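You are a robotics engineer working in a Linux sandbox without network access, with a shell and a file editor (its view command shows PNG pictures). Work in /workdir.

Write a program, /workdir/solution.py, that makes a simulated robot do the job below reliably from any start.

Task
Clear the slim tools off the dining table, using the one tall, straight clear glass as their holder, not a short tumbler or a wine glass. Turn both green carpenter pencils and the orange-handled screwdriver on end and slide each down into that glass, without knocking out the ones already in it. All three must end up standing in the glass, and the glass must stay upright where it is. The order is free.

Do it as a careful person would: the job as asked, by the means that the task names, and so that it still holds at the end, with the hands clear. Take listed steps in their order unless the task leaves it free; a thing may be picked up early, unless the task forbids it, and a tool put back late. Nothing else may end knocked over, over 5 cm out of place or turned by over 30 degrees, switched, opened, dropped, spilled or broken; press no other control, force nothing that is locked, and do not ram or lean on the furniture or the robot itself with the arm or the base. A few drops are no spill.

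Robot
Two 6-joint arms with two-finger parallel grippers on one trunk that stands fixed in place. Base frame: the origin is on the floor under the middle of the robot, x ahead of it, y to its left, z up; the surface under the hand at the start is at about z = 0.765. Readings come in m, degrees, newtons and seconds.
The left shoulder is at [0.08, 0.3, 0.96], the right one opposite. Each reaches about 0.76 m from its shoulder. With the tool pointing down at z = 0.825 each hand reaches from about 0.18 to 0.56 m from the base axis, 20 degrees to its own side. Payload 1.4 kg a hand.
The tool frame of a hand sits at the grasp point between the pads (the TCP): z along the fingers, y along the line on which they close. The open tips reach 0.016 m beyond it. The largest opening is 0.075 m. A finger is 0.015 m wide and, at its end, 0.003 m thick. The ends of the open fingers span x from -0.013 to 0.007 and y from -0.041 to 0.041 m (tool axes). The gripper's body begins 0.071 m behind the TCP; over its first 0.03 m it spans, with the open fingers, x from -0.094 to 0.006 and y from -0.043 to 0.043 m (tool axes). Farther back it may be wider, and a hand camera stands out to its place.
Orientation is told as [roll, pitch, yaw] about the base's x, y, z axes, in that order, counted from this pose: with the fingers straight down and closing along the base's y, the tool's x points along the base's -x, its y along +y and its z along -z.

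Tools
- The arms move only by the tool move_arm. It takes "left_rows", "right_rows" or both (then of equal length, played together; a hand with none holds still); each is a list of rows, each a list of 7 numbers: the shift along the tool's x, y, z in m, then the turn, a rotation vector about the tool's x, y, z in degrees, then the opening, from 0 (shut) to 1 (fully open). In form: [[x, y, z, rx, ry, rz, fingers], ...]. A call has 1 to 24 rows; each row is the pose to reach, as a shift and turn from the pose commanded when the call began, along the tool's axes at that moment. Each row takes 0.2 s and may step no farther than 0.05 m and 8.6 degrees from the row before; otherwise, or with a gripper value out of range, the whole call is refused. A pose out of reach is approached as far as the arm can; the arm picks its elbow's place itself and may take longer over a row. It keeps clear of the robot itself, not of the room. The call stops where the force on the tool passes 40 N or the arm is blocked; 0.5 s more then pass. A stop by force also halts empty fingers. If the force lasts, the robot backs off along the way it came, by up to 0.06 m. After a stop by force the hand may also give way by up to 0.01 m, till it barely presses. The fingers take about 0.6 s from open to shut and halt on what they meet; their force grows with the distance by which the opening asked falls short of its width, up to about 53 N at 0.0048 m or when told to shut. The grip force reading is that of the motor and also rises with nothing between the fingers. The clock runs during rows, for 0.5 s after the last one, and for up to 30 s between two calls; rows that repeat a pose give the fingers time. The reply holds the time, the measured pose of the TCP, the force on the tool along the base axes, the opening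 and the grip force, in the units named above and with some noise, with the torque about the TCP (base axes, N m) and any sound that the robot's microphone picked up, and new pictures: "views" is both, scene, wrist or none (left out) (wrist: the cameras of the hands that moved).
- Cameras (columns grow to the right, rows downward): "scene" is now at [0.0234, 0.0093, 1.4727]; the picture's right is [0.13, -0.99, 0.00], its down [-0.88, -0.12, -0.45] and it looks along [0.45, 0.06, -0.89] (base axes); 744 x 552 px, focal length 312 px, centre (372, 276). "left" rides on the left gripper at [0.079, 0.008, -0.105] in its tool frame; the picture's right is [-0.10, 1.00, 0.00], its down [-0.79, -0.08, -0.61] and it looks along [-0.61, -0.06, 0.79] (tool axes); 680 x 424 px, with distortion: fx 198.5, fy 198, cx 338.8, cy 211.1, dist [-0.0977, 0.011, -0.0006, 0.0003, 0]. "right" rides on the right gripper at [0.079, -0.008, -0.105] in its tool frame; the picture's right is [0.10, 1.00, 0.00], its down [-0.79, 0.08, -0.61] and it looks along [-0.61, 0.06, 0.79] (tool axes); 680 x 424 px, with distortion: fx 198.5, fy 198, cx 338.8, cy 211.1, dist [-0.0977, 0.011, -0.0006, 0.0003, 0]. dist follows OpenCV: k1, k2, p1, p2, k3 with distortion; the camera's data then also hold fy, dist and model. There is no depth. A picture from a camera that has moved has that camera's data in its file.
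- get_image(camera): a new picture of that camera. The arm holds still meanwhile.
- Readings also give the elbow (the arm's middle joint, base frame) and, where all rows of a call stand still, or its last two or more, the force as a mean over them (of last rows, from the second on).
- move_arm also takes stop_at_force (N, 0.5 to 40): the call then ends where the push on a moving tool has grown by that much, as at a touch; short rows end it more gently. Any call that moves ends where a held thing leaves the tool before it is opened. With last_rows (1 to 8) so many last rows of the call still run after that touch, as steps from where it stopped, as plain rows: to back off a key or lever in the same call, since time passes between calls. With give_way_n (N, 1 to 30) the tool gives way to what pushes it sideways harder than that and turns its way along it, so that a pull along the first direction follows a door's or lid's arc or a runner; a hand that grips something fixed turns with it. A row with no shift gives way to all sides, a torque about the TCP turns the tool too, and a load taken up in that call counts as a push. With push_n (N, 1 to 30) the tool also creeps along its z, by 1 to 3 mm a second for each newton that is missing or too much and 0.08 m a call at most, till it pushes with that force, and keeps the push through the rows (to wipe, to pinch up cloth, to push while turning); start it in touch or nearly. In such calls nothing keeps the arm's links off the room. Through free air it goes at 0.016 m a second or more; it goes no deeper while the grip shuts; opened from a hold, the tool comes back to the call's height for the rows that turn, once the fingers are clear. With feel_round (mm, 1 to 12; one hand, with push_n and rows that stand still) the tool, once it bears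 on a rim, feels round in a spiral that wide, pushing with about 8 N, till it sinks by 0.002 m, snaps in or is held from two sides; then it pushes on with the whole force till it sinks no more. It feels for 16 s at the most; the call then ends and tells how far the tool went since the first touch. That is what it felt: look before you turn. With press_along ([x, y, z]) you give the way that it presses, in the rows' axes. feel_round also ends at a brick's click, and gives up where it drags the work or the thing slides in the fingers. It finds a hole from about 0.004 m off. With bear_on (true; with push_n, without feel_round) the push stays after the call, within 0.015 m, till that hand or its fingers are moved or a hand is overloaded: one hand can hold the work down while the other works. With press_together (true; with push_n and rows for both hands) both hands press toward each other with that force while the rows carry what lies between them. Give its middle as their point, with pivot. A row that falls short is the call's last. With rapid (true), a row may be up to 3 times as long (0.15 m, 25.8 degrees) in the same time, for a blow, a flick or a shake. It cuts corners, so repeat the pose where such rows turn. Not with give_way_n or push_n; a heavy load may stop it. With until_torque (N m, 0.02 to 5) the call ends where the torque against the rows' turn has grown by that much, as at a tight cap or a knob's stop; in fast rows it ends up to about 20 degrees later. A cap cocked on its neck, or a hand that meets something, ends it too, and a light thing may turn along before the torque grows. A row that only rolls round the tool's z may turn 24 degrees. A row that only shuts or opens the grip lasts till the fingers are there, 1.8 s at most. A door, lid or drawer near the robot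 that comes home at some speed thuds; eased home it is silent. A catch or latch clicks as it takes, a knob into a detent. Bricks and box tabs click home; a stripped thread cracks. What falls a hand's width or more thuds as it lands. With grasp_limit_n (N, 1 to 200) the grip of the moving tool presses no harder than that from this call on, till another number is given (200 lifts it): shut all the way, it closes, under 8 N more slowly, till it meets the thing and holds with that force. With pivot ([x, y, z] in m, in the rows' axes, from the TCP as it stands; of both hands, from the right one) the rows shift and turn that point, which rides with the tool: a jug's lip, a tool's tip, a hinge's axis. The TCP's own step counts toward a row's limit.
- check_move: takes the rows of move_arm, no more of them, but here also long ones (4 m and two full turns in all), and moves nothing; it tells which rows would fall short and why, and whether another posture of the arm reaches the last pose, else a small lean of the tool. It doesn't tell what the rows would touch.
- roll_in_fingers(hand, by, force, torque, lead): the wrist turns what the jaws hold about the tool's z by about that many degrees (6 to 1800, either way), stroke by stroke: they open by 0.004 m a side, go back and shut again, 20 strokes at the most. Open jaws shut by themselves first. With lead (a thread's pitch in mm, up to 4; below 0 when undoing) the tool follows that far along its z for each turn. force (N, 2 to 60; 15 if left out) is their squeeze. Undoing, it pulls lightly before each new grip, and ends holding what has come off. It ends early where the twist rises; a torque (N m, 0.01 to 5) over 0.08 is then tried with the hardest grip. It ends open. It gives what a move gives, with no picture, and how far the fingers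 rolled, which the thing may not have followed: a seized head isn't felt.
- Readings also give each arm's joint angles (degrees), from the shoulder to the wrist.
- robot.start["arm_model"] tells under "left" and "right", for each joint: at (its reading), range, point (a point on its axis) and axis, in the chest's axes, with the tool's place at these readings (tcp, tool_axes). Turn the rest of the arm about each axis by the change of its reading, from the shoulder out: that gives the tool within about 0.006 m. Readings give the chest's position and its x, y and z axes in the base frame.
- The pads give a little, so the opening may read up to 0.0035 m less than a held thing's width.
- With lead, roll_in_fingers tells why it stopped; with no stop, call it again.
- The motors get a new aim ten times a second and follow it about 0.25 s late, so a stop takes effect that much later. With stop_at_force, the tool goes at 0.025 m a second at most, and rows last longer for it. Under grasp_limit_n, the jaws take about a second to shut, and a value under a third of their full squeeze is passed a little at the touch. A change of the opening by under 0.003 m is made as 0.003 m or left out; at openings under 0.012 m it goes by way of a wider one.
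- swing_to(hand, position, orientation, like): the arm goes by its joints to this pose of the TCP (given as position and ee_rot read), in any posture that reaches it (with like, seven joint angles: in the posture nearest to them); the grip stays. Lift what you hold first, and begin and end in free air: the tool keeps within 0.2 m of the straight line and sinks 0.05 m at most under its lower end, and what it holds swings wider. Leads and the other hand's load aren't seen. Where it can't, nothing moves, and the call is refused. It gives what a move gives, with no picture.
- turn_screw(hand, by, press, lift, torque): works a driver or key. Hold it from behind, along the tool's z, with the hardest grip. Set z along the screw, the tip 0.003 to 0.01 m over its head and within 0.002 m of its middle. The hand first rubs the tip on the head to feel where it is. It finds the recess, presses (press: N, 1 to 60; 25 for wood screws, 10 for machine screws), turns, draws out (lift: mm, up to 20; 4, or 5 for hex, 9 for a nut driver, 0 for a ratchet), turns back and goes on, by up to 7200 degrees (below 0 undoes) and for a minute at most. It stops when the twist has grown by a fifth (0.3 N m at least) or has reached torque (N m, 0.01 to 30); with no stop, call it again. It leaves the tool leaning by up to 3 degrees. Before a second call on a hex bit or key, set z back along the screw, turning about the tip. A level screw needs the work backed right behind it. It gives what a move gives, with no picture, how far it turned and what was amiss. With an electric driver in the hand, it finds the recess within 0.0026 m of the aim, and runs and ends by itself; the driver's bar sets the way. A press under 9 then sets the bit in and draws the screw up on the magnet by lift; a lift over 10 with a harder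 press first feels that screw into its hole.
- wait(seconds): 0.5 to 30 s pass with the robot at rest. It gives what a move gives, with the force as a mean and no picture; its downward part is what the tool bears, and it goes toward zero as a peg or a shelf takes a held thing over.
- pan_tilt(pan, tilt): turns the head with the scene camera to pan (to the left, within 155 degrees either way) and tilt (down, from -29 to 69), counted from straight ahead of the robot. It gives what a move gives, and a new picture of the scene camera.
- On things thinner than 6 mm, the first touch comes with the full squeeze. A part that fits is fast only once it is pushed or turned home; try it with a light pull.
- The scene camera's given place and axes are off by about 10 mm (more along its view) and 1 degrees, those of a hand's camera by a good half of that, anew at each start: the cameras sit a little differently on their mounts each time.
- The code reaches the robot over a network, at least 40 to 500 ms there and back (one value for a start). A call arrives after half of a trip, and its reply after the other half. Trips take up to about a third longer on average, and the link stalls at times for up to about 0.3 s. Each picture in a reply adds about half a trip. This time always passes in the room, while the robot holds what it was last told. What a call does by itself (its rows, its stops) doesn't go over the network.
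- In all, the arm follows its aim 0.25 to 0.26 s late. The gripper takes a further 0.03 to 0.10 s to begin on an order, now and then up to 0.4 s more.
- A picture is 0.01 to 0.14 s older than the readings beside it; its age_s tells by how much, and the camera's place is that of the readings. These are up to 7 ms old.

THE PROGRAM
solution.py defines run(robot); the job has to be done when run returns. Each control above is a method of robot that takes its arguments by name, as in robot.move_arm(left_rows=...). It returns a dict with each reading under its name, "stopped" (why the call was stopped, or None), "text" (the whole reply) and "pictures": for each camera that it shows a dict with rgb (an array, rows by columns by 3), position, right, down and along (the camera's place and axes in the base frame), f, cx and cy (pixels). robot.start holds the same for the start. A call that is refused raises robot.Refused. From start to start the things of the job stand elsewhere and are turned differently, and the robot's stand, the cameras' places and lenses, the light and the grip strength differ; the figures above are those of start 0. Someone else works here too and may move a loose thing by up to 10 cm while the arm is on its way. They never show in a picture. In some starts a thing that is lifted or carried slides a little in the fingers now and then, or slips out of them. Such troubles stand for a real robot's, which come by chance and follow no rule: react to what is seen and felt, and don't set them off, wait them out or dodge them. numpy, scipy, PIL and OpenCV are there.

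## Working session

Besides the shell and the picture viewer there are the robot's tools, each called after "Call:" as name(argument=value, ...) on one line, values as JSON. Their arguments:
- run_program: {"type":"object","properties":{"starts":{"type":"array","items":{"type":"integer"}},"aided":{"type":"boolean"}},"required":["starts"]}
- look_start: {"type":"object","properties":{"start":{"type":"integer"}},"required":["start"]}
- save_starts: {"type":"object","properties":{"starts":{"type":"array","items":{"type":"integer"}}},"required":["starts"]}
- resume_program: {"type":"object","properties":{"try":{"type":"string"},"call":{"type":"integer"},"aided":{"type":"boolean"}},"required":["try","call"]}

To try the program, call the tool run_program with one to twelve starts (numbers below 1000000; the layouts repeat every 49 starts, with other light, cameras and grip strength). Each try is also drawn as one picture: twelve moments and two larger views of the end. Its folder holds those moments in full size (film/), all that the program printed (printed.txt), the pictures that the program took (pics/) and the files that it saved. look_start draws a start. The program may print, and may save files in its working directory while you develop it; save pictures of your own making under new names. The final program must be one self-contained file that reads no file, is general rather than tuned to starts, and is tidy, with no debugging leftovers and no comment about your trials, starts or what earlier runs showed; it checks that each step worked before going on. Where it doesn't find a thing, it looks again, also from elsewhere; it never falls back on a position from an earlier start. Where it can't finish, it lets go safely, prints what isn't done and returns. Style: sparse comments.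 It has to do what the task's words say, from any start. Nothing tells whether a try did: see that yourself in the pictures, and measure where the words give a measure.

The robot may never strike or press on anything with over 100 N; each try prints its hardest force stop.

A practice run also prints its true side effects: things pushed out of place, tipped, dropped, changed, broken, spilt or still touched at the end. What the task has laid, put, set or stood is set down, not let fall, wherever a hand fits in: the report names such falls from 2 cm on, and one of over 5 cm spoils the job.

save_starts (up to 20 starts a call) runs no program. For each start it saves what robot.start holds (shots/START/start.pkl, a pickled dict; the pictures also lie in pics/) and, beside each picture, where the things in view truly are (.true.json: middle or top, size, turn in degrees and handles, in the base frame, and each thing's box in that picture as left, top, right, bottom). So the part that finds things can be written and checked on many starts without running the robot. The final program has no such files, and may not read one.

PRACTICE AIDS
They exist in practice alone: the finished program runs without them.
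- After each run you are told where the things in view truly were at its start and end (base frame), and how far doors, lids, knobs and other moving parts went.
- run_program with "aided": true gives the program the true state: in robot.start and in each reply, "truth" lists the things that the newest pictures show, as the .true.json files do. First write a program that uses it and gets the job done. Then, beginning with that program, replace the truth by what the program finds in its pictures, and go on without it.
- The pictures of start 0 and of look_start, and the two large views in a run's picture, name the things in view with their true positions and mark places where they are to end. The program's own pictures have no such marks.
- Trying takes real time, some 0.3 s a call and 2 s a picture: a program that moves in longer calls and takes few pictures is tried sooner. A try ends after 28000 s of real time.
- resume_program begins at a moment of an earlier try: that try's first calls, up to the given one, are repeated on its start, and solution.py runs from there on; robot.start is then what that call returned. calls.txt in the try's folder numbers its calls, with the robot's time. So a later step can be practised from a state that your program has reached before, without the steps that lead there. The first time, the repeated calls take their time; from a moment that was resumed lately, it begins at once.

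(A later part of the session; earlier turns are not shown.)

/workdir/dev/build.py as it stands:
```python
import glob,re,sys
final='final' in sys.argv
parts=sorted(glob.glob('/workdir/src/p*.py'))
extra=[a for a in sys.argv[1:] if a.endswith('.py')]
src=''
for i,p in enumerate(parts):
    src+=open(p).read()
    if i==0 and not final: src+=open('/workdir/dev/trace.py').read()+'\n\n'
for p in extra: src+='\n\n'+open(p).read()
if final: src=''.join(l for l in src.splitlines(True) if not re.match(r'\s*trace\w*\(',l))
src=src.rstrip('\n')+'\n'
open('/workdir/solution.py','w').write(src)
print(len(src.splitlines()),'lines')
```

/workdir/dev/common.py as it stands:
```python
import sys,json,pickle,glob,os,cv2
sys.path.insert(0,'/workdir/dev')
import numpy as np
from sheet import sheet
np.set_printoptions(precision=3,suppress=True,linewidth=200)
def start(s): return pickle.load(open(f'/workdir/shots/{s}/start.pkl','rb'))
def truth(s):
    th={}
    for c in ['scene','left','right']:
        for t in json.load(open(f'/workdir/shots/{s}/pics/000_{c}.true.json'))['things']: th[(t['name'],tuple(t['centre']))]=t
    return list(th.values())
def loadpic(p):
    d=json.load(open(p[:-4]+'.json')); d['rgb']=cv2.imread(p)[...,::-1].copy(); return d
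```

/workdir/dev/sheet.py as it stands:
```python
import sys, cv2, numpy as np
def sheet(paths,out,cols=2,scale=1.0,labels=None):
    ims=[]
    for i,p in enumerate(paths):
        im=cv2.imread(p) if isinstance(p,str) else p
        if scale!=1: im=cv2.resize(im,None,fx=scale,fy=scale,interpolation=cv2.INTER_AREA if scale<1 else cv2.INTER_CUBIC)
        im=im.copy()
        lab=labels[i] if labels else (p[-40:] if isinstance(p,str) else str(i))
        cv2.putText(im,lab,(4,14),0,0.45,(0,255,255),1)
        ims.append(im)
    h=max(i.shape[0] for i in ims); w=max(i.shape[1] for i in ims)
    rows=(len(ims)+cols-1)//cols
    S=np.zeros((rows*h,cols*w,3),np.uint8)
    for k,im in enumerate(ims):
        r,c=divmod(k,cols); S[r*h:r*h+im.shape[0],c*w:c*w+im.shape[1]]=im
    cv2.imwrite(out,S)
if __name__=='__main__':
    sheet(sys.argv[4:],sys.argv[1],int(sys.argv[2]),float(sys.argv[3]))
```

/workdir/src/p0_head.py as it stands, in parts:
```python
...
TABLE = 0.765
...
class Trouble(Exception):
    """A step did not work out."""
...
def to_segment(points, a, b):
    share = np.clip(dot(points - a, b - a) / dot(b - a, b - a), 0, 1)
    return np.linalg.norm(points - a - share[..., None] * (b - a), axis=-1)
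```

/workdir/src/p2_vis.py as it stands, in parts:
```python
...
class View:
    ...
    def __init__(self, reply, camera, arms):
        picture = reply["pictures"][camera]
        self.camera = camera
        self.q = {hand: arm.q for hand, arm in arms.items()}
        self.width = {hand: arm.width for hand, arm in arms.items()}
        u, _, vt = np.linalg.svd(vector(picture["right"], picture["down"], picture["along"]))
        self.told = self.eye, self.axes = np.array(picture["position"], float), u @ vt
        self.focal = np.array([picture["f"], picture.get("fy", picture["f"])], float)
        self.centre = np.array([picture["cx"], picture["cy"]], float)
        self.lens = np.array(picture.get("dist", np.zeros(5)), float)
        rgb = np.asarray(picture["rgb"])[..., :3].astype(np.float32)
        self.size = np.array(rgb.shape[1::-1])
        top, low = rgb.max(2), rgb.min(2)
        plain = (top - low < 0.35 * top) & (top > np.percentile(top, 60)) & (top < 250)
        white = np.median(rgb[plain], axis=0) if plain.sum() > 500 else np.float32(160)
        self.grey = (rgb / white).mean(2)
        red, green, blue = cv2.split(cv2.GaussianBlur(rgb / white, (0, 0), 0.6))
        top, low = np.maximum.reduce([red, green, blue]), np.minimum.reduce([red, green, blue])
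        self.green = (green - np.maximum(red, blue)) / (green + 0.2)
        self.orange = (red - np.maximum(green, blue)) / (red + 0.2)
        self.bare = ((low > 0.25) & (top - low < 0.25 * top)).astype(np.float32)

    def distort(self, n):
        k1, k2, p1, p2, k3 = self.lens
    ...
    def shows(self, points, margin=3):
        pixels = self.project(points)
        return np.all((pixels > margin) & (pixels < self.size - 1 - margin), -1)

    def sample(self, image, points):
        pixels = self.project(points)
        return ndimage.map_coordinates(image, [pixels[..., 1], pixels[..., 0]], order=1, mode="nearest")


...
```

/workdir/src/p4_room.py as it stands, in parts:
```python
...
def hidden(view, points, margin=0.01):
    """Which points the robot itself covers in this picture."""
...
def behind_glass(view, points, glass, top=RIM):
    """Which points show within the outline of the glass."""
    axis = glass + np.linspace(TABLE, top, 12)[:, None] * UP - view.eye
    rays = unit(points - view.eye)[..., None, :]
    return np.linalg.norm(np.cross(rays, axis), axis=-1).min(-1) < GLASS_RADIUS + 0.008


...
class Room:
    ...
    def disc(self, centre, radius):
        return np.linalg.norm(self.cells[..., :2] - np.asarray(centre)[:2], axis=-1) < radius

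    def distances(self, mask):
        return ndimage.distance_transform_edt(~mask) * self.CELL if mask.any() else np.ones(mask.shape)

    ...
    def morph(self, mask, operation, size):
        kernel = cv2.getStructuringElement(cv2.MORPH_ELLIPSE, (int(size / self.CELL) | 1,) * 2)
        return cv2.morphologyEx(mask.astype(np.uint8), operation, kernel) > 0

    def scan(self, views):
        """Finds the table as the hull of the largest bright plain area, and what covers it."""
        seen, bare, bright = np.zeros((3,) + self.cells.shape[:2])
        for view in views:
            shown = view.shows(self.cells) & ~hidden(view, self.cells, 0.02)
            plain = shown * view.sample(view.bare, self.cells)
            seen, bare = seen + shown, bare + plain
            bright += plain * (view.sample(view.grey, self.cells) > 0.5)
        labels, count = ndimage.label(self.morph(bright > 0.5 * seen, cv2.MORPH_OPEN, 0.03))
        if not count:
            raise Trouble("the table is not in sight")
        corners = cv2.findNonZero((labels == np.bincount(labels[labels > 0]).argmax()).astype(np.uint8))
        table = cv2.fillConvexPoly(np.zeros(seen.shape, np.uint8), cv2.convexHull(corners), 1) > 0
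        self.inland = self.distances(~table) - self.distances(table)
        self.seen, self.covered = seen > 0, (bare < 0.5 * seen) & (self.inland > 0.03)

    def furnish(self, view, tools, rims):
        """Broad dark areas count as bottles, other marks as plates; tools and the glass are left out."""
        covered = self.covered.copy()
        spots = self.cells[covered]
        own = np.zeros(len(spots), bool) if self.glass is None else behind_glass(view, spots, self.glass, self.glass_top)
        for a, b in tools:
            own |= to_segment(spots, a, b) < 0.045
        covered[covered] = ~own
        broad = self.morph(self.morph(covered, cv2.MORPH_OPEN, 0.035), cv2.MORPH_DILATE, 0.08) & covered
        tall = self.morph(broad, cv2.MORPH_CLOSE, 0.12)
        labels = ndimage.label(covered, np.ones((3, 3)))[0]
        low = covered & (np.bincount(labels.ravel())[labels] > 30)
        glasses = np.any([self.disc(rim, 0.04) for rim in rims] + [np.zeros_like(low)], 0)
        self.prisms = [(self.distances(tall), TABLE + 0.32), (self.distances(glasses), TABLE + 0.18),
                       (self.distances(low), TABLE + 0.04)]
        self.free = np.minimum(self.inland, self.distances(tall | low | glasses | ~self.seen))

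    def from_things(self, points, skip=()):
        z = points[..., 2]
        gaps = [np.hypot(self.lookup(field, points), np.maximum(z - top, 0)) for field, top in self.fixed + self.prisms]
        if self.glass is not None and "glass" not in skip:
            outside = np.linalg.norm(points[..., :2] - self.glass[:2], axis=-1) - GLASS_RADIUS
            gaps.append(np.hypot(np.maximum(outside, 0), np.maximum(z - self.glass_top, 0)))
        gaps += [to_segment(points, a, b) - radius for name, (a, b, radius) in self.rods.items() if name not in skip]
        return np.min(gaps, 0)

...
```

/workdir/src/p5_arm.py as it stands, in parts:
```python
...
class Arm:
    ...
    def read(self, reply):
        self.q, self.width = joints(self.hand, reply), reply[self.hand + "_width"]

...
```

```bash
            place, axes = grip_pose(plan.grip, *tool.line(self.belief))
            off = np.linalg.norm((place - self.pose(arm)[0])[:2])
            if tool.name not in seen or off > 0.02:
                raise Trouble(f"the {kind} is no longer where it was")
            if off < 0.004:
                break
        self.touch_table(arm, place, axes)
        arm.grip(0)
        self.belief.reset("hold", Hold.of(kind, *tool.line(self.belief), *self.pose(arm)).state,
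                          [0.003, 0.002, 0.001, 0.04, 0.015])
        self.tools.remove(tool)
        self.refresh()
        trace_hold(self, arm, kind)
        self.check_grip(arm, kind)
        self.withdraw(arm, HOVER * UP)
        self.check_grip(arm, kind)

    def see_held(self, view, arm, kind):
        """Measures how the tool lies in the hand; returns whether it was seen."""
        def marks(state):
            place, axes = self.belief.tool_pose(arm.hand, view.q[arm.hand], state)
            return [place + apply(axes, self.hold(kind, state).point(along)) for along in SHAPES[kind].marks]

        a, b = marks(self.belief)
        way, sight = unit(b - a), a - self.belief.correct(view).eye
        plane = Plane(view, a, unit(sight - (sight @ way) * way))
        misfits = []
        for sighting in FINDERS[kind](plane):
            if to_segment(sighting.marks.mean(0), a, b) < 0.06:
                order = slice(None, None, 1 if (sighting.marks[1] - sighting.marks[0]) @ way > 0 else -1)
                clear = sighting.clear[order] & ~hidden(view, sighting.marks[order], 0)
                misfits.append(self.belief.rod_misfit(view, view.project(sighting.marks)[order], clear, marks, NOISE[kind]))
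                trace("   held", view.camera, clear, ((sighting.marks[order] - [a, b]) * 1000).round(0).tolist(), self.belief.update(misfits[-1], 0))
        seen = bool(misfits) and self.belief.update(min(misfits, key=lambda m: self.belief.update(m, 0)), 30) < 30
        trace_hold(self, arm, kind)
        return seen

    def lay_down(self, arm, kind, butt, way):
        """Sets the held tool down on the table and leaves it."""
        hold = self.hold(kind)
        across = np.cross(UP, way) * -np.sign(hold.way[0])
        place, axes = hold.pose(0.0, butt, way, across)
        self.travel(arm, self.belief.solve(arm.hand, place + HOVER * UP, axes)[0], load=hold.load())
        self.check_grip(arm, kind)
        self.glide(arm, place + 0.015 * UP, axes)
        self.touch_table(arm, place, axes)
        arm.grip(jaw_gap(kind))
        self.withdraw(arm, HOVER * UP)

    def choose_spot(self, hold, heading):
        """Where the lower end goes down, clear of what is in the glass, and how the tool leans meanwhile."""
        spots = np.vstack([radius * level(HEADINGS[::2]) for radius in (0.0, 0.006, 0.012, 0.017)])
        room = np.linalg.norm(spots[:, None] - np.vstack([self.contents, UP]), axis=-1).min(1)
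        top = level(heading) * (0.006 if hold.kind == "pencil" else 0.0)
        cost = -np.minimum(room, 0.012) + 0.25 * np.linalg.norm(spots - top, axis=1)
        spot = spots[cost.argmin()]
        trace("   spot", spot * 1000, "room", room[cost.argmin()])
        return spot, unit(spot - top - 0.135 * UP)

    def stand_in_glass(self, arm, kind):
        hand = arm.hand

        def look():
            self.check_grip(arm, kind)
            views = [self.head_picture(self.room.glass), self.picture(hand)]
            glass = [self.see_glass(view) for view in views]
            held = [self.see_held(view, arm, kind) for view in views[::-1]]
            self.refresh()
            trace_belief(self, "both", (glass, held))
            return any(glass) and any(held)

        heading = None
        for _ in range(4):
            cost, q = self.planner.standing(hand, self.hold(kind))
            cost += 0.3 * np.abs(q - arm.q).max(-1)
            best = cost.argmin()
            trace("   heading", np.degrees(HEADINGS[best]), cost[best])
            if not np.isfinite(cost[best]):
                raise Trouble(f"the {kind} cannot be brought to the glass as it is held")
            if heading is not None and np.linalg.norm(forward(hand, q[best])[0] - forward(hand, arm.q)[0]) < 0.03:
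                break
            heading = HEADINGS[best]
            self.travel(arm, q[best], load=self.hold(kind).load())
            self.belief.loosen("hold", [0.006, 0.002, 0.0005, 0.15, 0.01])
            if not look():
                raise Trouble(f"the {kind} or the glass is not in sight")
        spot, down = self.choose_spot(self.hold(kind), heading)

        def go(height, in_air):
            foot = self.room.glass + spot + height * UP
            return self.glide(arm, *self.hold(kind).upright(foot, heading, down), 0.5, in_air)

        go(RIM + OVER_RIM, True)
        self.belief.loosen("hold", [0.002, 0.001, 0.0002, 0.03, 0.003])
        look()
        go(RIM + 0.012, True)
        height = RIM + 0.012
        while True:
            bottom = lowest_foot(self.hold(kind), self.room.glass, self.room.glass + spot, np.array(heading), down)
            if height <= bottom + 1e-4:
                break
            before, height = height, max(height - 0.013, bottom)
            miss = go(height, False)
            trace("   down", height, miss * 1000)
            trace_hold(self, arm, kind)
            self.check_grip(arm, kind)
            if miss[2] > 0.007:
                break
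            if height < RIM - 0.03 <= before:
                look()
        arm.grip(arm.width + 0.011)
        self.stowed[kind] += 1
        self.withdraw(arm, (0.03 if kind == "pencil" else 0.01) * UP)
        if kind == "screwdriver":
            self.room.glass_top = GLASS_FLOOR + SHAPES[kind].length
            arm.grip(WIDEST)
        self.withdraw(arm, 0.04 * UP - 0.07 * level(heading))

    def look_into_glass(self, hand):
        view = self.look_down(hand, vector(*self.belief["glass"], RIM), 0.22)
        self.notice(view)
        x, y = np.meshgrid(*[np.arange(-0.028, 0.0281, 0.002)] * 2)
        spots = vector(x, y, 0)[np.hypot(x, y) < 0.028]
        columns = self.room.glass + spots[:, None] + np.linspace(GLASS_FLOOR + 0.02, RIM, 20)[:, None] * UP
        self.contents = spots[(view.sample(view.green, columns) > 0.08).any(1)]
        trace("   contents", len(self.contents), "of", len(spots))

    def work(self):
        for arm in self.arms.values():
            raised = arm.q + np.radians([0, -15, 0, 5, 0, 0])
            arm.follow([raised, np.r_[raised[0], PARKED[1:]], PARKED])
        self.survey()
        for view in self.first_views:
            self.notice(view)
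        self.find_glass()
        for _ in range(10):
            if self.missing():
                self.search()
            if not self.tools:
                break
            tool = min(self.tools, key=lambda t: (t.kind != "pencil", self.planner.plan(t, *t.line(self.belief)).cost))
            plan = self.approach(tool)
            arm = self.arms[plan.hand]
            self.pick(tool, plan)
            if plan.target:
                self.lay_down(arm, tool.kind, *plan.target)
            else:
                self.stand_in_glass(arm, tool.kind)
                if tool.kind == "pencil":
                    self.look_into_glass(arm.hand)
            self.survey()


def run(robot):
    trace_note(robot.start)
    try:
        Job(robot).work()
    except Trouble as trouble:
        print("Not done:", trouble)
E
cat >> ../dev/trace.py <<'E'
def _true_line(t, kind):
    import math
    y, p = math.radians(t["yaw"]), math.radians(t.get("tilt", 0) or 0)
    return np.array(t["centre"]), np.array([math.cos(y), math.sin(y), 0])
def trace_belief(job, what, seen):
    out = []
    for tool in job.tools:
        butt, way = tool.line(job.belief); mid = butt + way * tool.shape.length / 2
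        ts = trace_true(tool.kind)
        if ts:
            t = min(ts, key=lambda t: np.linalg.norm(np.array(t["centre"]) - mid)); c, w = _true_line(t, tool.kind)
            out.append(f"{tool.name}: {((mid - c)[:2] * 1000).round(0)} {np.degrees(np.arctan2(np.cross(w, way)[2], w @ way)):.0f}d")
        else: out.append(f"{tool.name}: at {mid[:2].round(3)}")
    if job.room.glass is not None:
        ts = trace_true("tall glass")
        out.append(f"glass {((job.belief['glass'] - ts[0]['centre'][:2]) * 1000).round(0)}" if ts else f"glass at {job.belief['glass'].round(3)}")
    trace("  look", what, seen, "|", " | ".join(out))
def trace_hold(job, arm, kind):
    hold = job.hold(kind); p, R = job.pose(arm); mid = p + R @ hold.point(hold.shape.length / 2); way = R @ hold.way
    ts = trace_true(kind); s = ""
    if ts:
        t = min(ts, key=lambda t: np.linalg.norm(np.array(t["centre"]) - mid))
        s = f"mid err {((mid - t['centre']) * 1000).round(0)} true tilt {t.get('tilt')} yaw {t['yaw']} mine tilt {np.degrees(np.arcsin(abs(way[2]))):.0f} yaw {np.degrees(np.arctan2(way[1], way[0])):.0f}"
    g = trace_true("tall glass")
    trace("   hold", (hold.state * [1000, 1000, 1000, 57.3, 57.3]).round(1), s, *((g[0]["centre"], g[0].get("tilt")) if g else ()))
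def trace_room(job):
    r = job.room
    img = np.zeros(r.inland.shape + (3,), np.uint8); img[r.inland > 0] = 110; img[~r.seen] //= 2
    for (f, _), c in zip(r.prisms[::-1], ((255, 200, 0), (0, 255, 255), (0, 0, 255))): img[f == 0] = c
    for a, b, _ in r.rods.values():
        cv2.line(img, *[tuple(((p[:2] - r.CORNER) / r.CELL)[::-1].astype(int).tolist()) for p in (a, b)], (0, 255, 0), 2)
    if r.glass is not None: cv2.circle(img, tuple(((r.glass[:2] - r.CORNER) / r.CELL)[::-1].astype(int).tolist()), 6, (255, 255, 255), 1)
    cv2.imwrite(f"room_{_T['calls']:03d}.png", img[::-1, ::-1])
E
cd /workdir; python3 dev/build.py; cat > dev/t9.py <<'E'
import os,sys; os.chdir('/tmp'); sys.path.insert(0,'/workdir'); sys.path.insert(0,'/workdir/dev')
from common import *
import solution as S, time, types
S._T['log']=sys.stdout if 'v' in sys.argv else open(os.devnull,'w')
def replies(d):
    out=[]
    with open(d+'/replies.pkl','rb') as f:
        while True:
            try: out.append(pickle.load(f))
            except EOFError: return out
ims=[]
for s in [1,2,24,27,28,36,38,39]:
    d=f'/workdir/runs/007_start{s}'; R=replies(d)
    st=dict(R[0]); st['pictures']={c:loadpic(f'{d}/pics/000_{c}.png') for c in ('left','right','scene')}
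    job=S.Job(types.SimpleNamespace(start=st)); S._T['truth']=truth(s)
    for a in job.arms.values(): a.q=np.radians([0,-40,0,40,0,0])
    pics=sorted(glob.glob(d+'/pics/*scene.png'))[1:]
    it=iter([pics[1],pics[2],pics[0]])
    job.picture=lambda cam,pan=None: job.belief.correct(S.View({'pictures':{'scene':loadpic(next(it))}},'scene',job.arms))
    job.park=lambda a:None
    t=time.time(); job.survey(); print(s,time.time()-t,[t.name for t in job.tools],[(round(float(a),2),b[:2].round(2)) for a,b in job.rims][:6])
    for v in job.first_views: job.notice(v)
    S._T['log'],o=sys.stdout,S._T['log']; S.trace_belief(job,'',''); S._T['log']=o
    ims.append(cv2.imread('room_000.png'))
sheet(ims,'/workdir/dev/a.png',4,1.0)
E
python3 dev/t9.py
```

```text
1447 lines
1 2.9225711822509766 ['pencil 1'] [(0.96, array([ 0.23, -0.23])), (0.77, array([ 0.56, -0.61])), (0.73, array([ 0.61, -0.66])), (0.71, array([ 0.5 , -0.78])), (0.7, array([ 0.49, -0.67])), (0.64, array([ 0.56, -0.73]))]
[  0    0.0]   look   | pencil 1: [7. 3.] 0d
2 2.7436373233795166 ['pencil 1', 'pencil 2', 'screwdriver 3'] [(0.93, array([0.48, 0.09])), (0.65, array([0.85, 0.32])), (0.62, array([0.91, 0.26])), (0.6, array([0.91, 0.38])), (0.55, array([0.97, 0.2 ])), (0.53, array([0.97, 0.32]))]
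[  0    0.0]   look   | pencil 1: [-1. -2.] -0d | pencil 2: [ 3. -1.] -0d | screwdriver 3: [-0. -5.] -3d
24 2.893867015838623 ['pencil 1', 'pencil 2'] [(0.82, array([0.51, 0.07])), (0.64, array([ 0.47, -0.76])), (0.63, array([ 0.65, -0.63])), (0.63, array([ 0.59, -0.57])), (0.63, array([ 0.53, -0.7 ])), (0.62, array([ 0.77, -0.39]))]
[  0    0.0]   look   | pencil 1: [-1.  1.] 1d | pencil 2: [-3.  2.] 0d
27 3.36918568611145 ['pencil 1', 'pencil 2', 'screwdriver 3'] [(0.91, array([ 0.32, -0.2 ])), (0.81, array([ 0.82, -0.13])), (0.78, array([ 0.81, -0.38])), (0.78, array([ 0.89, -0.13])), (0.77, array([ 0.9 , -0.21])), (0.74, array([ 0.81, -0.22]))]
[  0    0.0]   look   | pencil 1: [-5.  6.] 0d | pencil 2: [-5.  3.] 0d | screwdriver 3: [-3.  3.] -1d
28 3.215960741043091 ['pencil 1', 'pencil 2', 'screwdriver 3'] [(0.78, array([0.73, 0.42])), (0.75, array([0.61, 0.54])), (0.74, array([0.78, 0.36])), (0.74, array([0.31, 0.24])), (0.71, array([0.84, 0.42])), (0.68, array([0.67, 0.48]))]
[  0    0.0]   look   | pencil 1: [-4. -3.] -0d | pencil 2: [-0. -3.] 0d | screwdriver 3: [  3. -10.] -2d
36 3.350048303604126 ['pencil 1', 'pencil 2'] [(0.93, array([ 0.69, -0.02])), (0.86, array([ 0.86, -0.53])), (0.8, array([ 0.86, -0.62])), (0.78, array([ 0.82, -0.19])), (0.74, array([ 0.9 , -0.27])), (0.74, array([ 0.82, -0.1 ]))]
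[  0    0.0]   look   | pencil 1: [-1.  2.] 0d | pencil 2: [-1.  1.] -0d
38 2.2808148860931396 ['pencil 1', 'pencil 2'] [(0.86, array([0.43, 0.01])), (0.72, array([ 0.53, -0.69])), (0.7, array([ 0.59, -0.51])), (0.68, array([ 0.53, -0.57])), (0.64, array([ 0.6 , -0.62])), (0.64, array([ 0.65, -0.45]))]
[  0    0.0]   look   | pencil 1: [0. 2.] -0d | pencil 2: [-0.  4.] 0d
39 2.5298378467559814 ['pencil 1', 'pencil 2'] [(0.87, array([ 0.41, -0.22])), (0.73, array([ 0.81, -0.23])), (0.72, array([ 0.81, -0.4 ])), (0.68, array([ 0.82, -0.15])), (0.64, array([ 0.82, -0.32])), (0.63, array([ 0.89, -0.31]))]
[  0    0.0]   look   | pencil 1: [-8.  3.] 0d | pencil 2: [-4.  2.] -0d
```

View /workdir/dev/a.png

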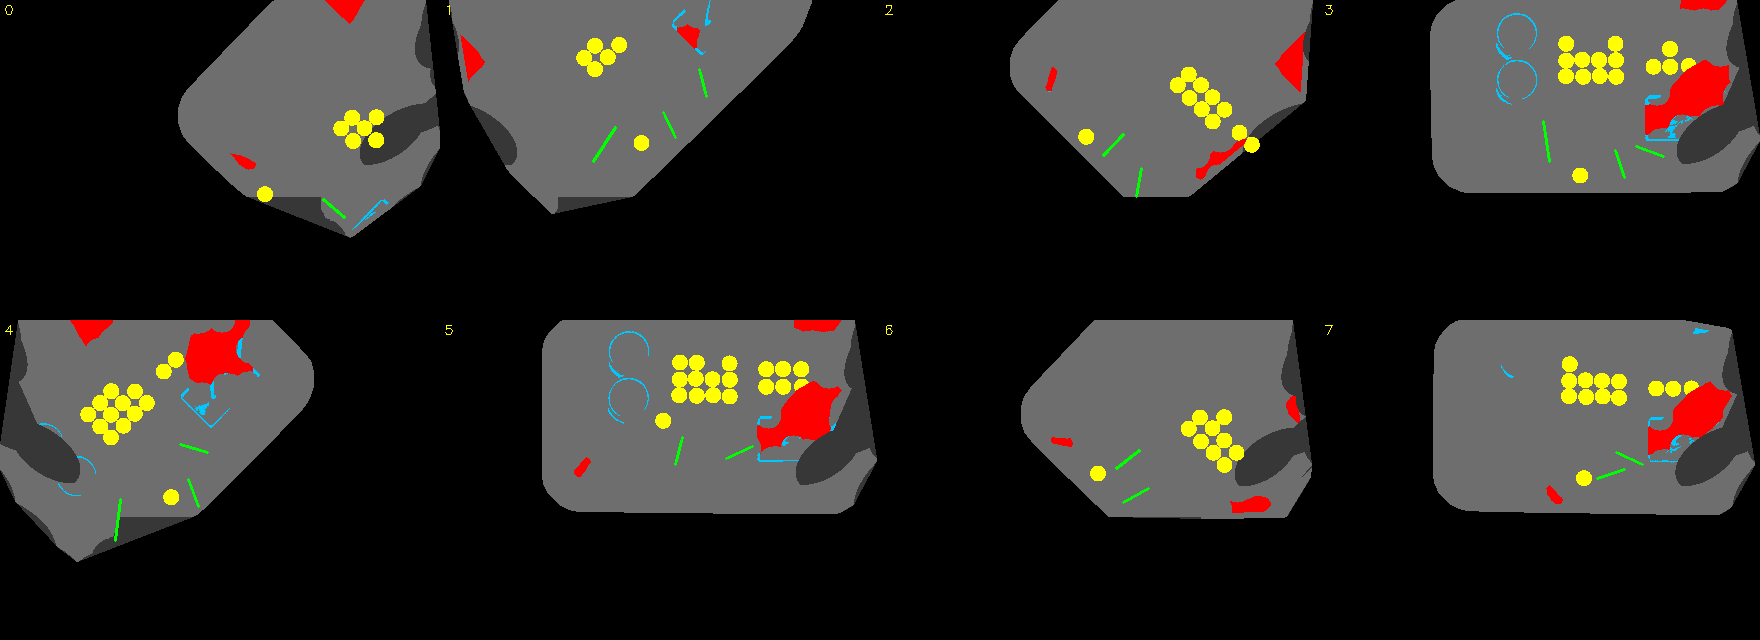

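```bash
cd /workdir; python3 dev/t9.py v | grep -E "lying screw|^[0-9]" | cut -c1-220
```

```text
[  0    0.0]    lying screwdriver [] []
[  0    0.0]    lying screwdriver [] []
[  0    0.0]    lying screwdriver [] []
1 4.629489183425903 ['pencil 1'] [(0.96, array([ 0.23, -0.23])), (0.77, array([ 0.56, -0.61])), (0.73, array([ 0.61, -0.66])), (0.71, array([ 0.5 , -0.78])), (0.7, array([ 0.49, -0.67])), (0.64, array([ 0.56, -0.73]))]
[  0    0.0]    lying screwdriver [] []
[  0    0.0]    lying screwdriver [] []
[  0    0.0]    lying screwdriver [(array([0.43 , 0.298]), np.True_, 2.0)] []
[  0    0.0]    lying screwdriver [(array([0.433, 0.305]), np.True_, 2.0)] [(1.4, 0, 0)]
[  0    0.0]    lying screwdriver [(array([0.431, 0.304]), np.True_, 2.0)] [(2.2, 0, 0)]
2 4.214224815368652 ['pencil 1', 'pencil 2', 'screwdriver 3'] [(0.93, array([0.48, 0.09])), (0.65, array([0.85, 0.32])), (0.62, array([0.91, 0.26])), (0.6, array([0.91, 0.38])), (0.55, array([0.97, 0.2 ])), (0.53, array(
[  0    0.0]    lying screwdriver [(array([0.424, 0.303]), np.True_, 2.0)] [(2.4, 0, 0)]
[  0    0.0]    lying screwdriver [] []
[  0    0.0]    lying screwdriver [] []
[  0    0.0]    lying screwdriver [] []
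[  0    0.0]    lying screwdriver [] []
24 4.053685665130615 ['pencil 1', 'pencil 2'] [(0.82, array([0.51, 0.07])), (0.64, array([ 0.47, -0.76])), (0.63, array([ 0.65, -0.63])), (0.63, array([ 0.59, -0.57])), (0.63, array([ 0.53, -0.7 ])), (0.62, array([ 0.77,
[  0    0.0]    lying screwdriver [] []
[  0    0.0]    lying screwdriver [] []
[  0    0.0]    lying screwdriver [(array([ 0.575, -0.03 ]), np.True_, 2.0)] []
[  0    0.0]    lying screwdriver [(array([ 0.546, -0.027]), np.True_, 2.0)] [(0.3, 0, 0)]
[  0    0.0]    lying screwdriver [(array([ 0.546, -0.027]), np.True_, 2.0)] [(0.3, 0, 0)]
27 3.6309115886688232 ['pencil 1', 'pencil 2', 'screwdriver 3'] [(0.91, array([ 0.32, -0.2 ])), (0.81, array([ 0.82, -0.13])), (0.78, array([ 0.81, -0.38])), (0.78, array([ 0.89, -0.13])), (0.77, array([ 0.9 , -0.21])), 
[  0    0.0]    lying screwdriver [(array([ 0.561, -0.031]), np.True_, 2.0)] [(1.0, 0, 0)]
[  0    0.0]    lying screwdriver [] []
[  0    0.0]    lying screwdriver [(array([0.171, 0.507]), np.True_, 2.0)] []
[  0    0.0]    lying screwdriver [] []
[  0    0.0]    lying screwdriver [(array([0.148, 0.516]), np.True_, 2.0)] [(2.6, 0, 0)]
28 4.578057527542114 ['pencil 1', 'pencil 2', 'screwdriver 3'] [(0.78, array([0.73, 0.42])), (0.75, array([0.61, 0.54])), (0.74, array([0.78, 0.36])), (0.74, array([0.31, 0.24])), (0.71, array([0.84, 0.42])), (0.68, arra
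[  0    0.0]    lying screwdriver [] []
[  0    0.0]    lying screwdriver [] []
[  0    0.0]    lying screwdriver [] []
[  0    0.0]    lying screwdriver [(array([0.445, 0.369]), np.False_, 0.0)] []
[  0    0.0]    lying screwdriver [] []
36 5.33484148979187 ['pencil 1', 'pencil 2'] [(0.93, array([ 0.69, -0.02])), (0.86, array([ 0.86, -0.53])), (0.8, array([ 0.86, -0.62])), (0.78, array([ 0.82, -0.19])), (0.74, array([ 0.9 , -0.27])), (0.74, array([ 0.82,
[  0    0.0]    lying screwdriver [] []
[  0    0.0]    lying screwdriver [] []
[  0    0.0]    lying screwdriver [] []
[  0    0.0]    lying screwdriver [] []
[  0    0.0]    lying screwdriver [] []
38 3.538729190826416 ['pencil 1', 'pencil 2'] [(0.86, array([0.43, 0.01])), (0.72, array([ 0.53, -0.69])), (0.7, array([ 0.59, -0.51])), (0.68, array([ 0.53, -0.57])), (0.64, array([ 0.6 , -0.62])), (0.64, array([ 0.65, 
[  0    0.0]    lying screwdriver [] []
[  0    0.0]    lying screwdriver [] []
[  0    0.0]    lying screwdriver [] []
[  0    0.0]    lying screwdriver [] []
[  0    0.0]    lying screwdriver [] []
39 4.69841456413269 ['pencil 1', 'pencil 2'] [(0.87, array([ 0.41, -0.22])), (0.73, array([ 0.81, -0.23])), (0.72, array([ 0.81, -0.4 ])), (0.68, array([ 0.82, -0.15])), (0.64, array([ 0.82, -0.32])), (0.63, array([ 0.89
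[  0    0.0]    lying screwdriver [] []
[  0    0.0]    lying screwdriver [] []
```

```bash
cd /workdir && python3 - <<'E'
s=open('src/p2_vis.py').read()
s=s.replace("(top > np.percentile(top, 60))","(top > np.percentile(top, 80))")
open('src/p2_vis.py','w').write(s)
s=open('src/p4_room.py').read()
a=s.index('    def scan(self'); b=s.index('    def from_things')
s=s[:a]+'''    def scan(self, views):
        """Finds the table as the hull of the largest bright plain area, and what covers it."""
        seen, bright = np.zeros((2,) + self.cells.shape[:2])
        for view in views:
            shown = view.shows(self.cells) & ~hidden(view, self.cells, 0.02)
            seen += shown
            bright += shown * view.sample(view.bare, self.cells) * (view.sample(view.grey, self.cells) > 0.45)
        self.seen, self.covered = seen > 0, bright < 0.5 * seen
        labels, count = ndimage.label(self.morph(self.seen & ~self.covered, cv2.MORPH_OPEN, 0.03))
        if not count:
            raise Trouble("the table is not in sight")
        corners = cv2.findNonZero((labels == np.bincount(labels[labels > 0]).argmax()).astype(np.uint8))
        table = cv2.fillConvexPoly(np.zeros(seen.shape, np.uint8), cv2.convexHull(corners), 1) > 0
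        self.inland = self.distances(~table) - self.distances(table)

    def furnish(self, view, tools, rims):
        """Broad dark areas count as bottles, other marks as plates; tools and the glass are left out."""
        covered = self.covered.copy()
        spots = self.cells[covered]
        own = np.zeros(len(spots), bool) if self.glass is None else behind_glass(view, spots, self.glass, self.glass_top)
        for a, b in tools:
            own |= to_segment(spots, a, b) < 0.045
        covered[covered] = ~own
        solid = self.morph(self.morph(covered, cv2.MORPH_CLOSE, 0.02), cv2.MORPH_OPEN, 0.025)
        seeds = self.morph(solid, cv2.MORPH_OPEN, 0.065) & (self.inland > 0.035)
        tall = self.morph(ndimage.binary_dilation(seeds, iterations=60, mask=solid), cv2.MORPH_CLOSE, 0.12)
        labels = ndimage.label(covered & (self.inland > 0.035), np.ones((3, 3)))[0]
        low = (labels > 0) & (np.bincount(labels.ravel())[labels] > 20)
        glasses = np.any([self.disc(rim, 0.04) for rim in rims] + [np.zeros_like(low)], 0)
        self.prisms = [(self.distances(tall), TABLE + 0.32), (self.distances(glasses), TABLE + 0.18),
                       (self.distances(low), TABLE + 0.04)]
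        self.free = np.minimum(self.inland, self.distances(tall | low | glasses | ~self.seen))

'''+s[b:]
open('src/p4_room.py','w').write(s)
E
python3 dev/build.py; python3 dev/t9.py | cut -c1-150
```

```text
1447 lines
1 3.0393283367156982 ['pencil 1'] [(0.93, array([ 0.23, -0.23])), (0.76, array([ 0.55, -0.61])), (0.72, array([ 0.61, -0.66])), (0.71, array([ 0.49, -
[  0    0.0]   look   | pencil 1: [7. 4.] 0d
2 3.202446460723877 ['pencil 1', 'pencil 2', 'screwdriver 3'] [(0.94, array([0.48, 0.09])), (0.63, array([0.85, 0.32])), (0.57, array([0.91, 0.26])), 
[  0    0.0]   look   | pencil 1: [-0. -2.] -0d | pencil 2: [ 3. -1.] -0d | screwdriver 3: [ 0. -5.] -3d
24 3.389500856399536 ['pencil 1', 'pencil 2', 'screwdriver 3'] [(0.84, array([0.51, 0.07])), (0.63, array([ 0.47, -0.76])), (0.63, array([ 0.71, -0.45
[  0    0.0]   look   | pencil 1: [-1. -0.] 1d | pencil 2: [-3.  1.] 0d | screwdriver 3: [-1. -2.] 2d
27 3.1397716999053955 ['pencil 1', 'pencil 2', 'screwdriver 3'] [(0.92, array([ 0.32, -0.2 ])), (0.8, array([ 0.89, -0.13])), (0.78, array([ 0.82, -0.
[  0    0.0]   look   | pencil 1: [-5.  5.] 0d | pencil 2: [-5.  3.] 0d | screwdriver 3: [-2.  3.] -1d
28 3.176259994506836 ['pencil 1', 'pencil 2', 'screwdriver 3'] [(0.83, array([0.31, 0.24])), (0.78, array([0.73, 0.42])), (0.75, array([0.61, 0.54])),
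[  0    0.0]   look   | pencil 1: [-4. -3.] -0d | pencil 2: [ 0. -3.] 0d | screwdriver 3: [  3. -10.] -3d
36 3.6092824935913086 ['pencil 1', 'pencil 2', 'screwdriver 3'] [(0.9, array([ 0.7 , -0.02])), (0.86, array([ 0.86, -0.53])), (0.79, array([ 0.82, -0.
[  0    0.0]   look   | pencil 1: [ 2. -1.] -0d | pencil 2: [-1. -2.] -1d | screwdriver 3: [ 1. -1.] -1d
38 3.6937568187713623 ['pencil 1', 'pencil 2', 'screwdriver 3'] [(0.85, array([0.43, 0.01])), (0.72, array([ 0.54, -0.69])), (0.69, array([ 0.6 , -0.5
[  0    0.0]   look   | pencil 1: [2. 2.] -0d | pencil 2: [1. 3.] 0d | screwdriver 3: [-0.  5.] 1d
39 3.7899866104125977 ['pencil 1', 'pencil 2', 'screwdriver 3'] [(0.89, array([ 0.41, -0.23])), (0.72, array([ 0.82, -0.4 ])), (0.72, array([ 0.82, -0
[  0    0.0]   look   | pencil 1: [-4.  2.] 0d | pencil 2: [-1.  1.] 0d | screwdriver 3: [-2.  0.] 1d
```

View /workdir/dev/a.png

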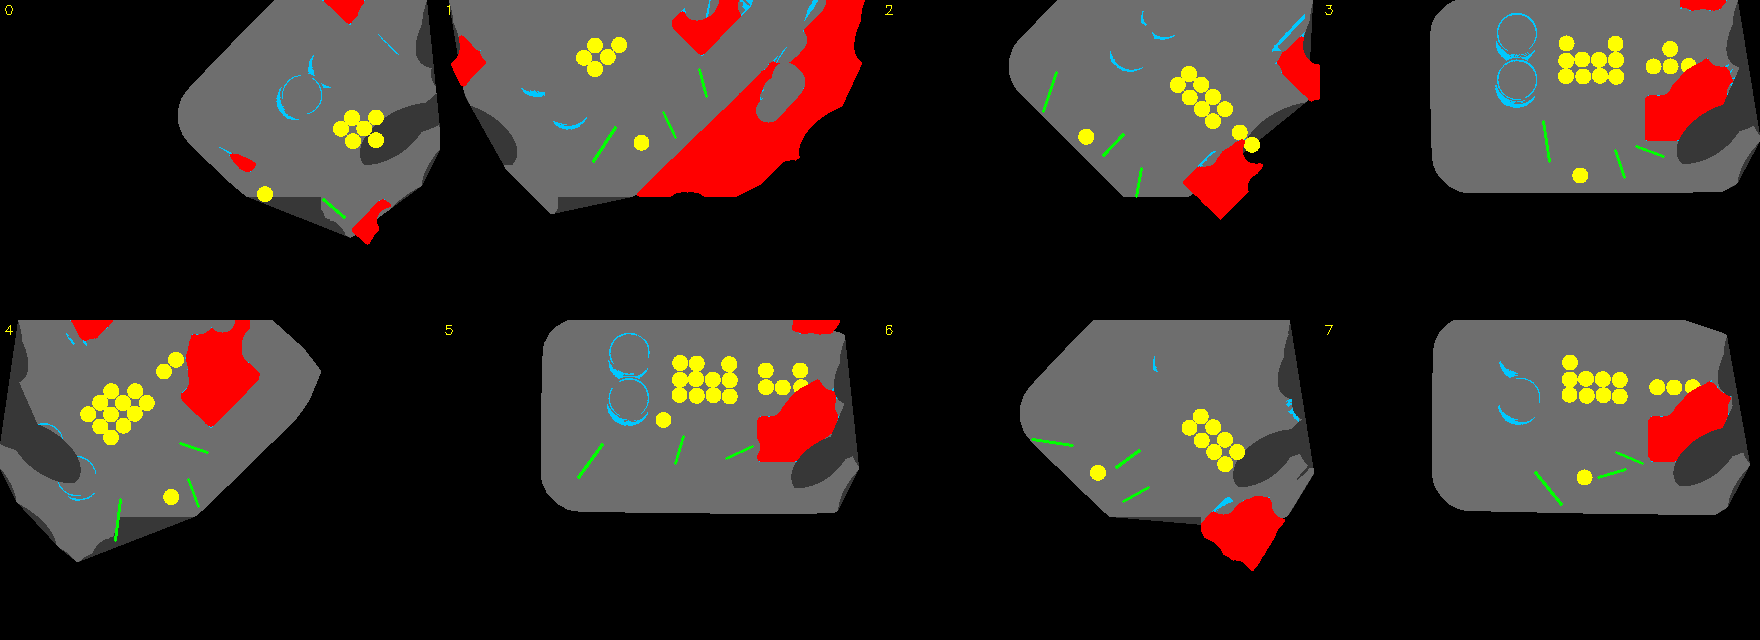

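```bash
cd /workdir; python3 dev/sheet.py dev/a.png 3 0.72 $(for s in 2 38; do ls runs/007_start$s/pics/*scene.png | tail -3; done)
```

```text
(no output)
```

View /workdir/dev/a.png

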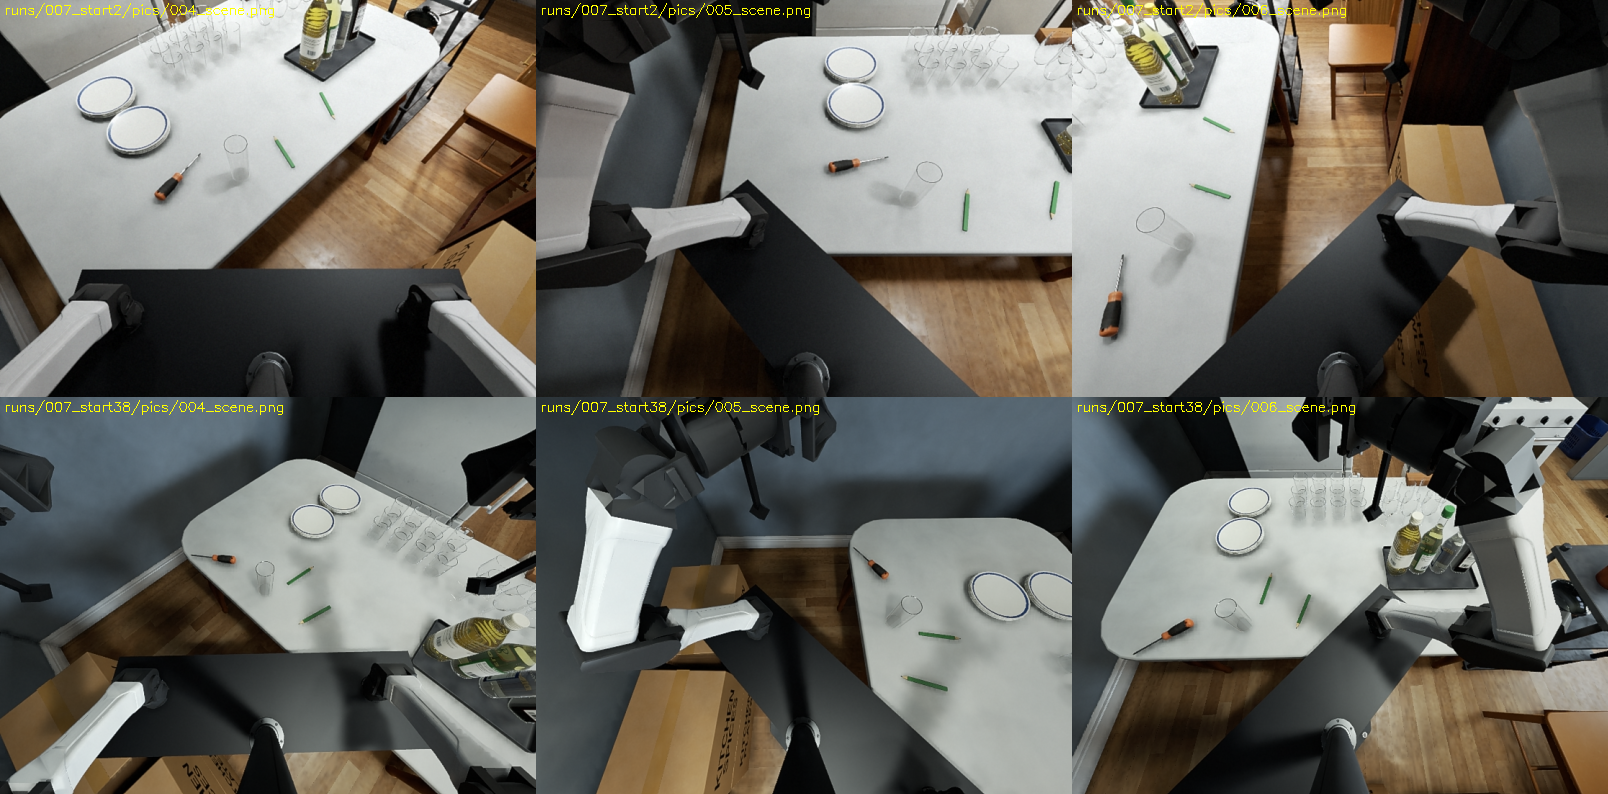

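```bash
cd /workdir && python3 - <<'E'
s=open('src/p2_vis.py').read()
s=s.replace('''        self.bare = ((low > 0.25) & (top - low < 0.25 * top)).astype(np.float32)
''','''        self.bare = ((low > 0.25) & (top - low < 0.25 * top)).astype(np.float32)
        self.white = ((low > 0.43) & (top - low < 0.14 * top)).astype(np.float32)
''').replace('''        white = np.median(rgb[plain], axis=0) if plain.sum() > 500 else np.float32(160)
        self.grey = (rgb / white).mean(2)
        red, green, blue = cv2.split(cv2.GaussianBlur(rgb / white, (0, 0), 0.6))''','''        rgb /= np.median(rgb[plain], axis=0) if plain.sum() > 500 else 160
        self.grey = rgb.mean(2)
        red, green, blue = cv2.split(cv2.GaussianBlur(rgb, (0, 0), 0.6))''')
open('src/p2_vis.py','w').write(s)
s=open('src/p4_room.py').read()
s=s.replace('''        seen, bright = np.zeros((2,) + self.cells.shape[:2])''','''        seen, white, floor = np.zeros((3,) + self.cells.shape[:2])''')
s=s.replace('''            bright += shown * view.sample(view.bare, self.cells) * (view.sample(view.grey, self.cells) > 0.45)
        self.seen, self.covered = seen > 0, bright < 0.5 * seen
        labels, count = ndimage.label(self.morph(self.seen & ~self.covered, cv2.MORPH_OPEN, 0.03))''','''            white += shown * view.sample(view.white, self.cells)
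            floor += shown & (view.sample(view.orange, self.cells) > 0.1)
        self.seen, self.covered = seen > 0, white + floor < 0.5 * seen
        labels, count = ndimage.label(self.morph(white > 0.5 * seen, cv2.MORPH_OPEN, 0.04))''')
s=s.replace('''        labels = ndimage.label(covered & (self.inland > 0.035), np.ones((3, 3)))[0]
        low = (labels > 0) & (np.bincount(labels.ravel())[labels] > 20)
''','''        tall, low = self.larger(tall, 0.012), self.larger(covered & (self.inland > 0.035), 0.0005)
''')
s=s.replace('''    def scan(self, views):''','''    def larger(self, mask, area):
        labels = ndimage.label(mask, np.ones((3, 3)))[0]
        return mask & (np.bincount(labels.ravel())[labels] * self.CELL ** 2 > area)

    def scan(self, views):''')
open('src/p4_room.py','w').write(s)
E
python3 dev/build.py; python3 dev/t9.py | grep look | cut -c1-150
```

```text
1452 lines
[  0    0.0]   look   | pencil 1: [ 2. -1.] -0d | screwdriver 2: [-2.  2.] 1d
[  0    0.0]   look   | pencil 1: [-0. -2.] -0d | pencil 2: [ 3. -1.] -0d | screwdriver 3: [ 0. -5.] -3d
[  0    0.0]   look   | pencil 1: [-1. -0.] 1d | pencil 2: [-3.  1.] 0d | screwdriver 3: [-1. -2.] 2d
[  0    0.0]   look   | pencil 1: [-5.  5.] 0d | pencil 2: [-5.  3.] 0d | screwdriver 3: [-2.  3.] -1d
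[  0    0.0]   look   | pencil 1: [-4. -3.] -0d | pencil 2: [ 0. -3.] 0d | screwdriver 3: [  3. -10.] -3d
[  0    0.0]   look   | pencil 1: [ 2. -1.] -0d | pencil 2: [-1. -2.] -1d | screwdriver 3: [ 1. -1.] -1d
[  0    0.0]   look   | pencil 1: [2. 2.] -0d | pencil 2: [1. 3.] 0d | screwdriver 3: [-0.  5.] 1d
[  0    0.0]   look   | pencil 1: [-4.  2.] 0d | pencil 2: [-1.  1.] 0d | screwdriver 3: [-2.  0.] 1d
```

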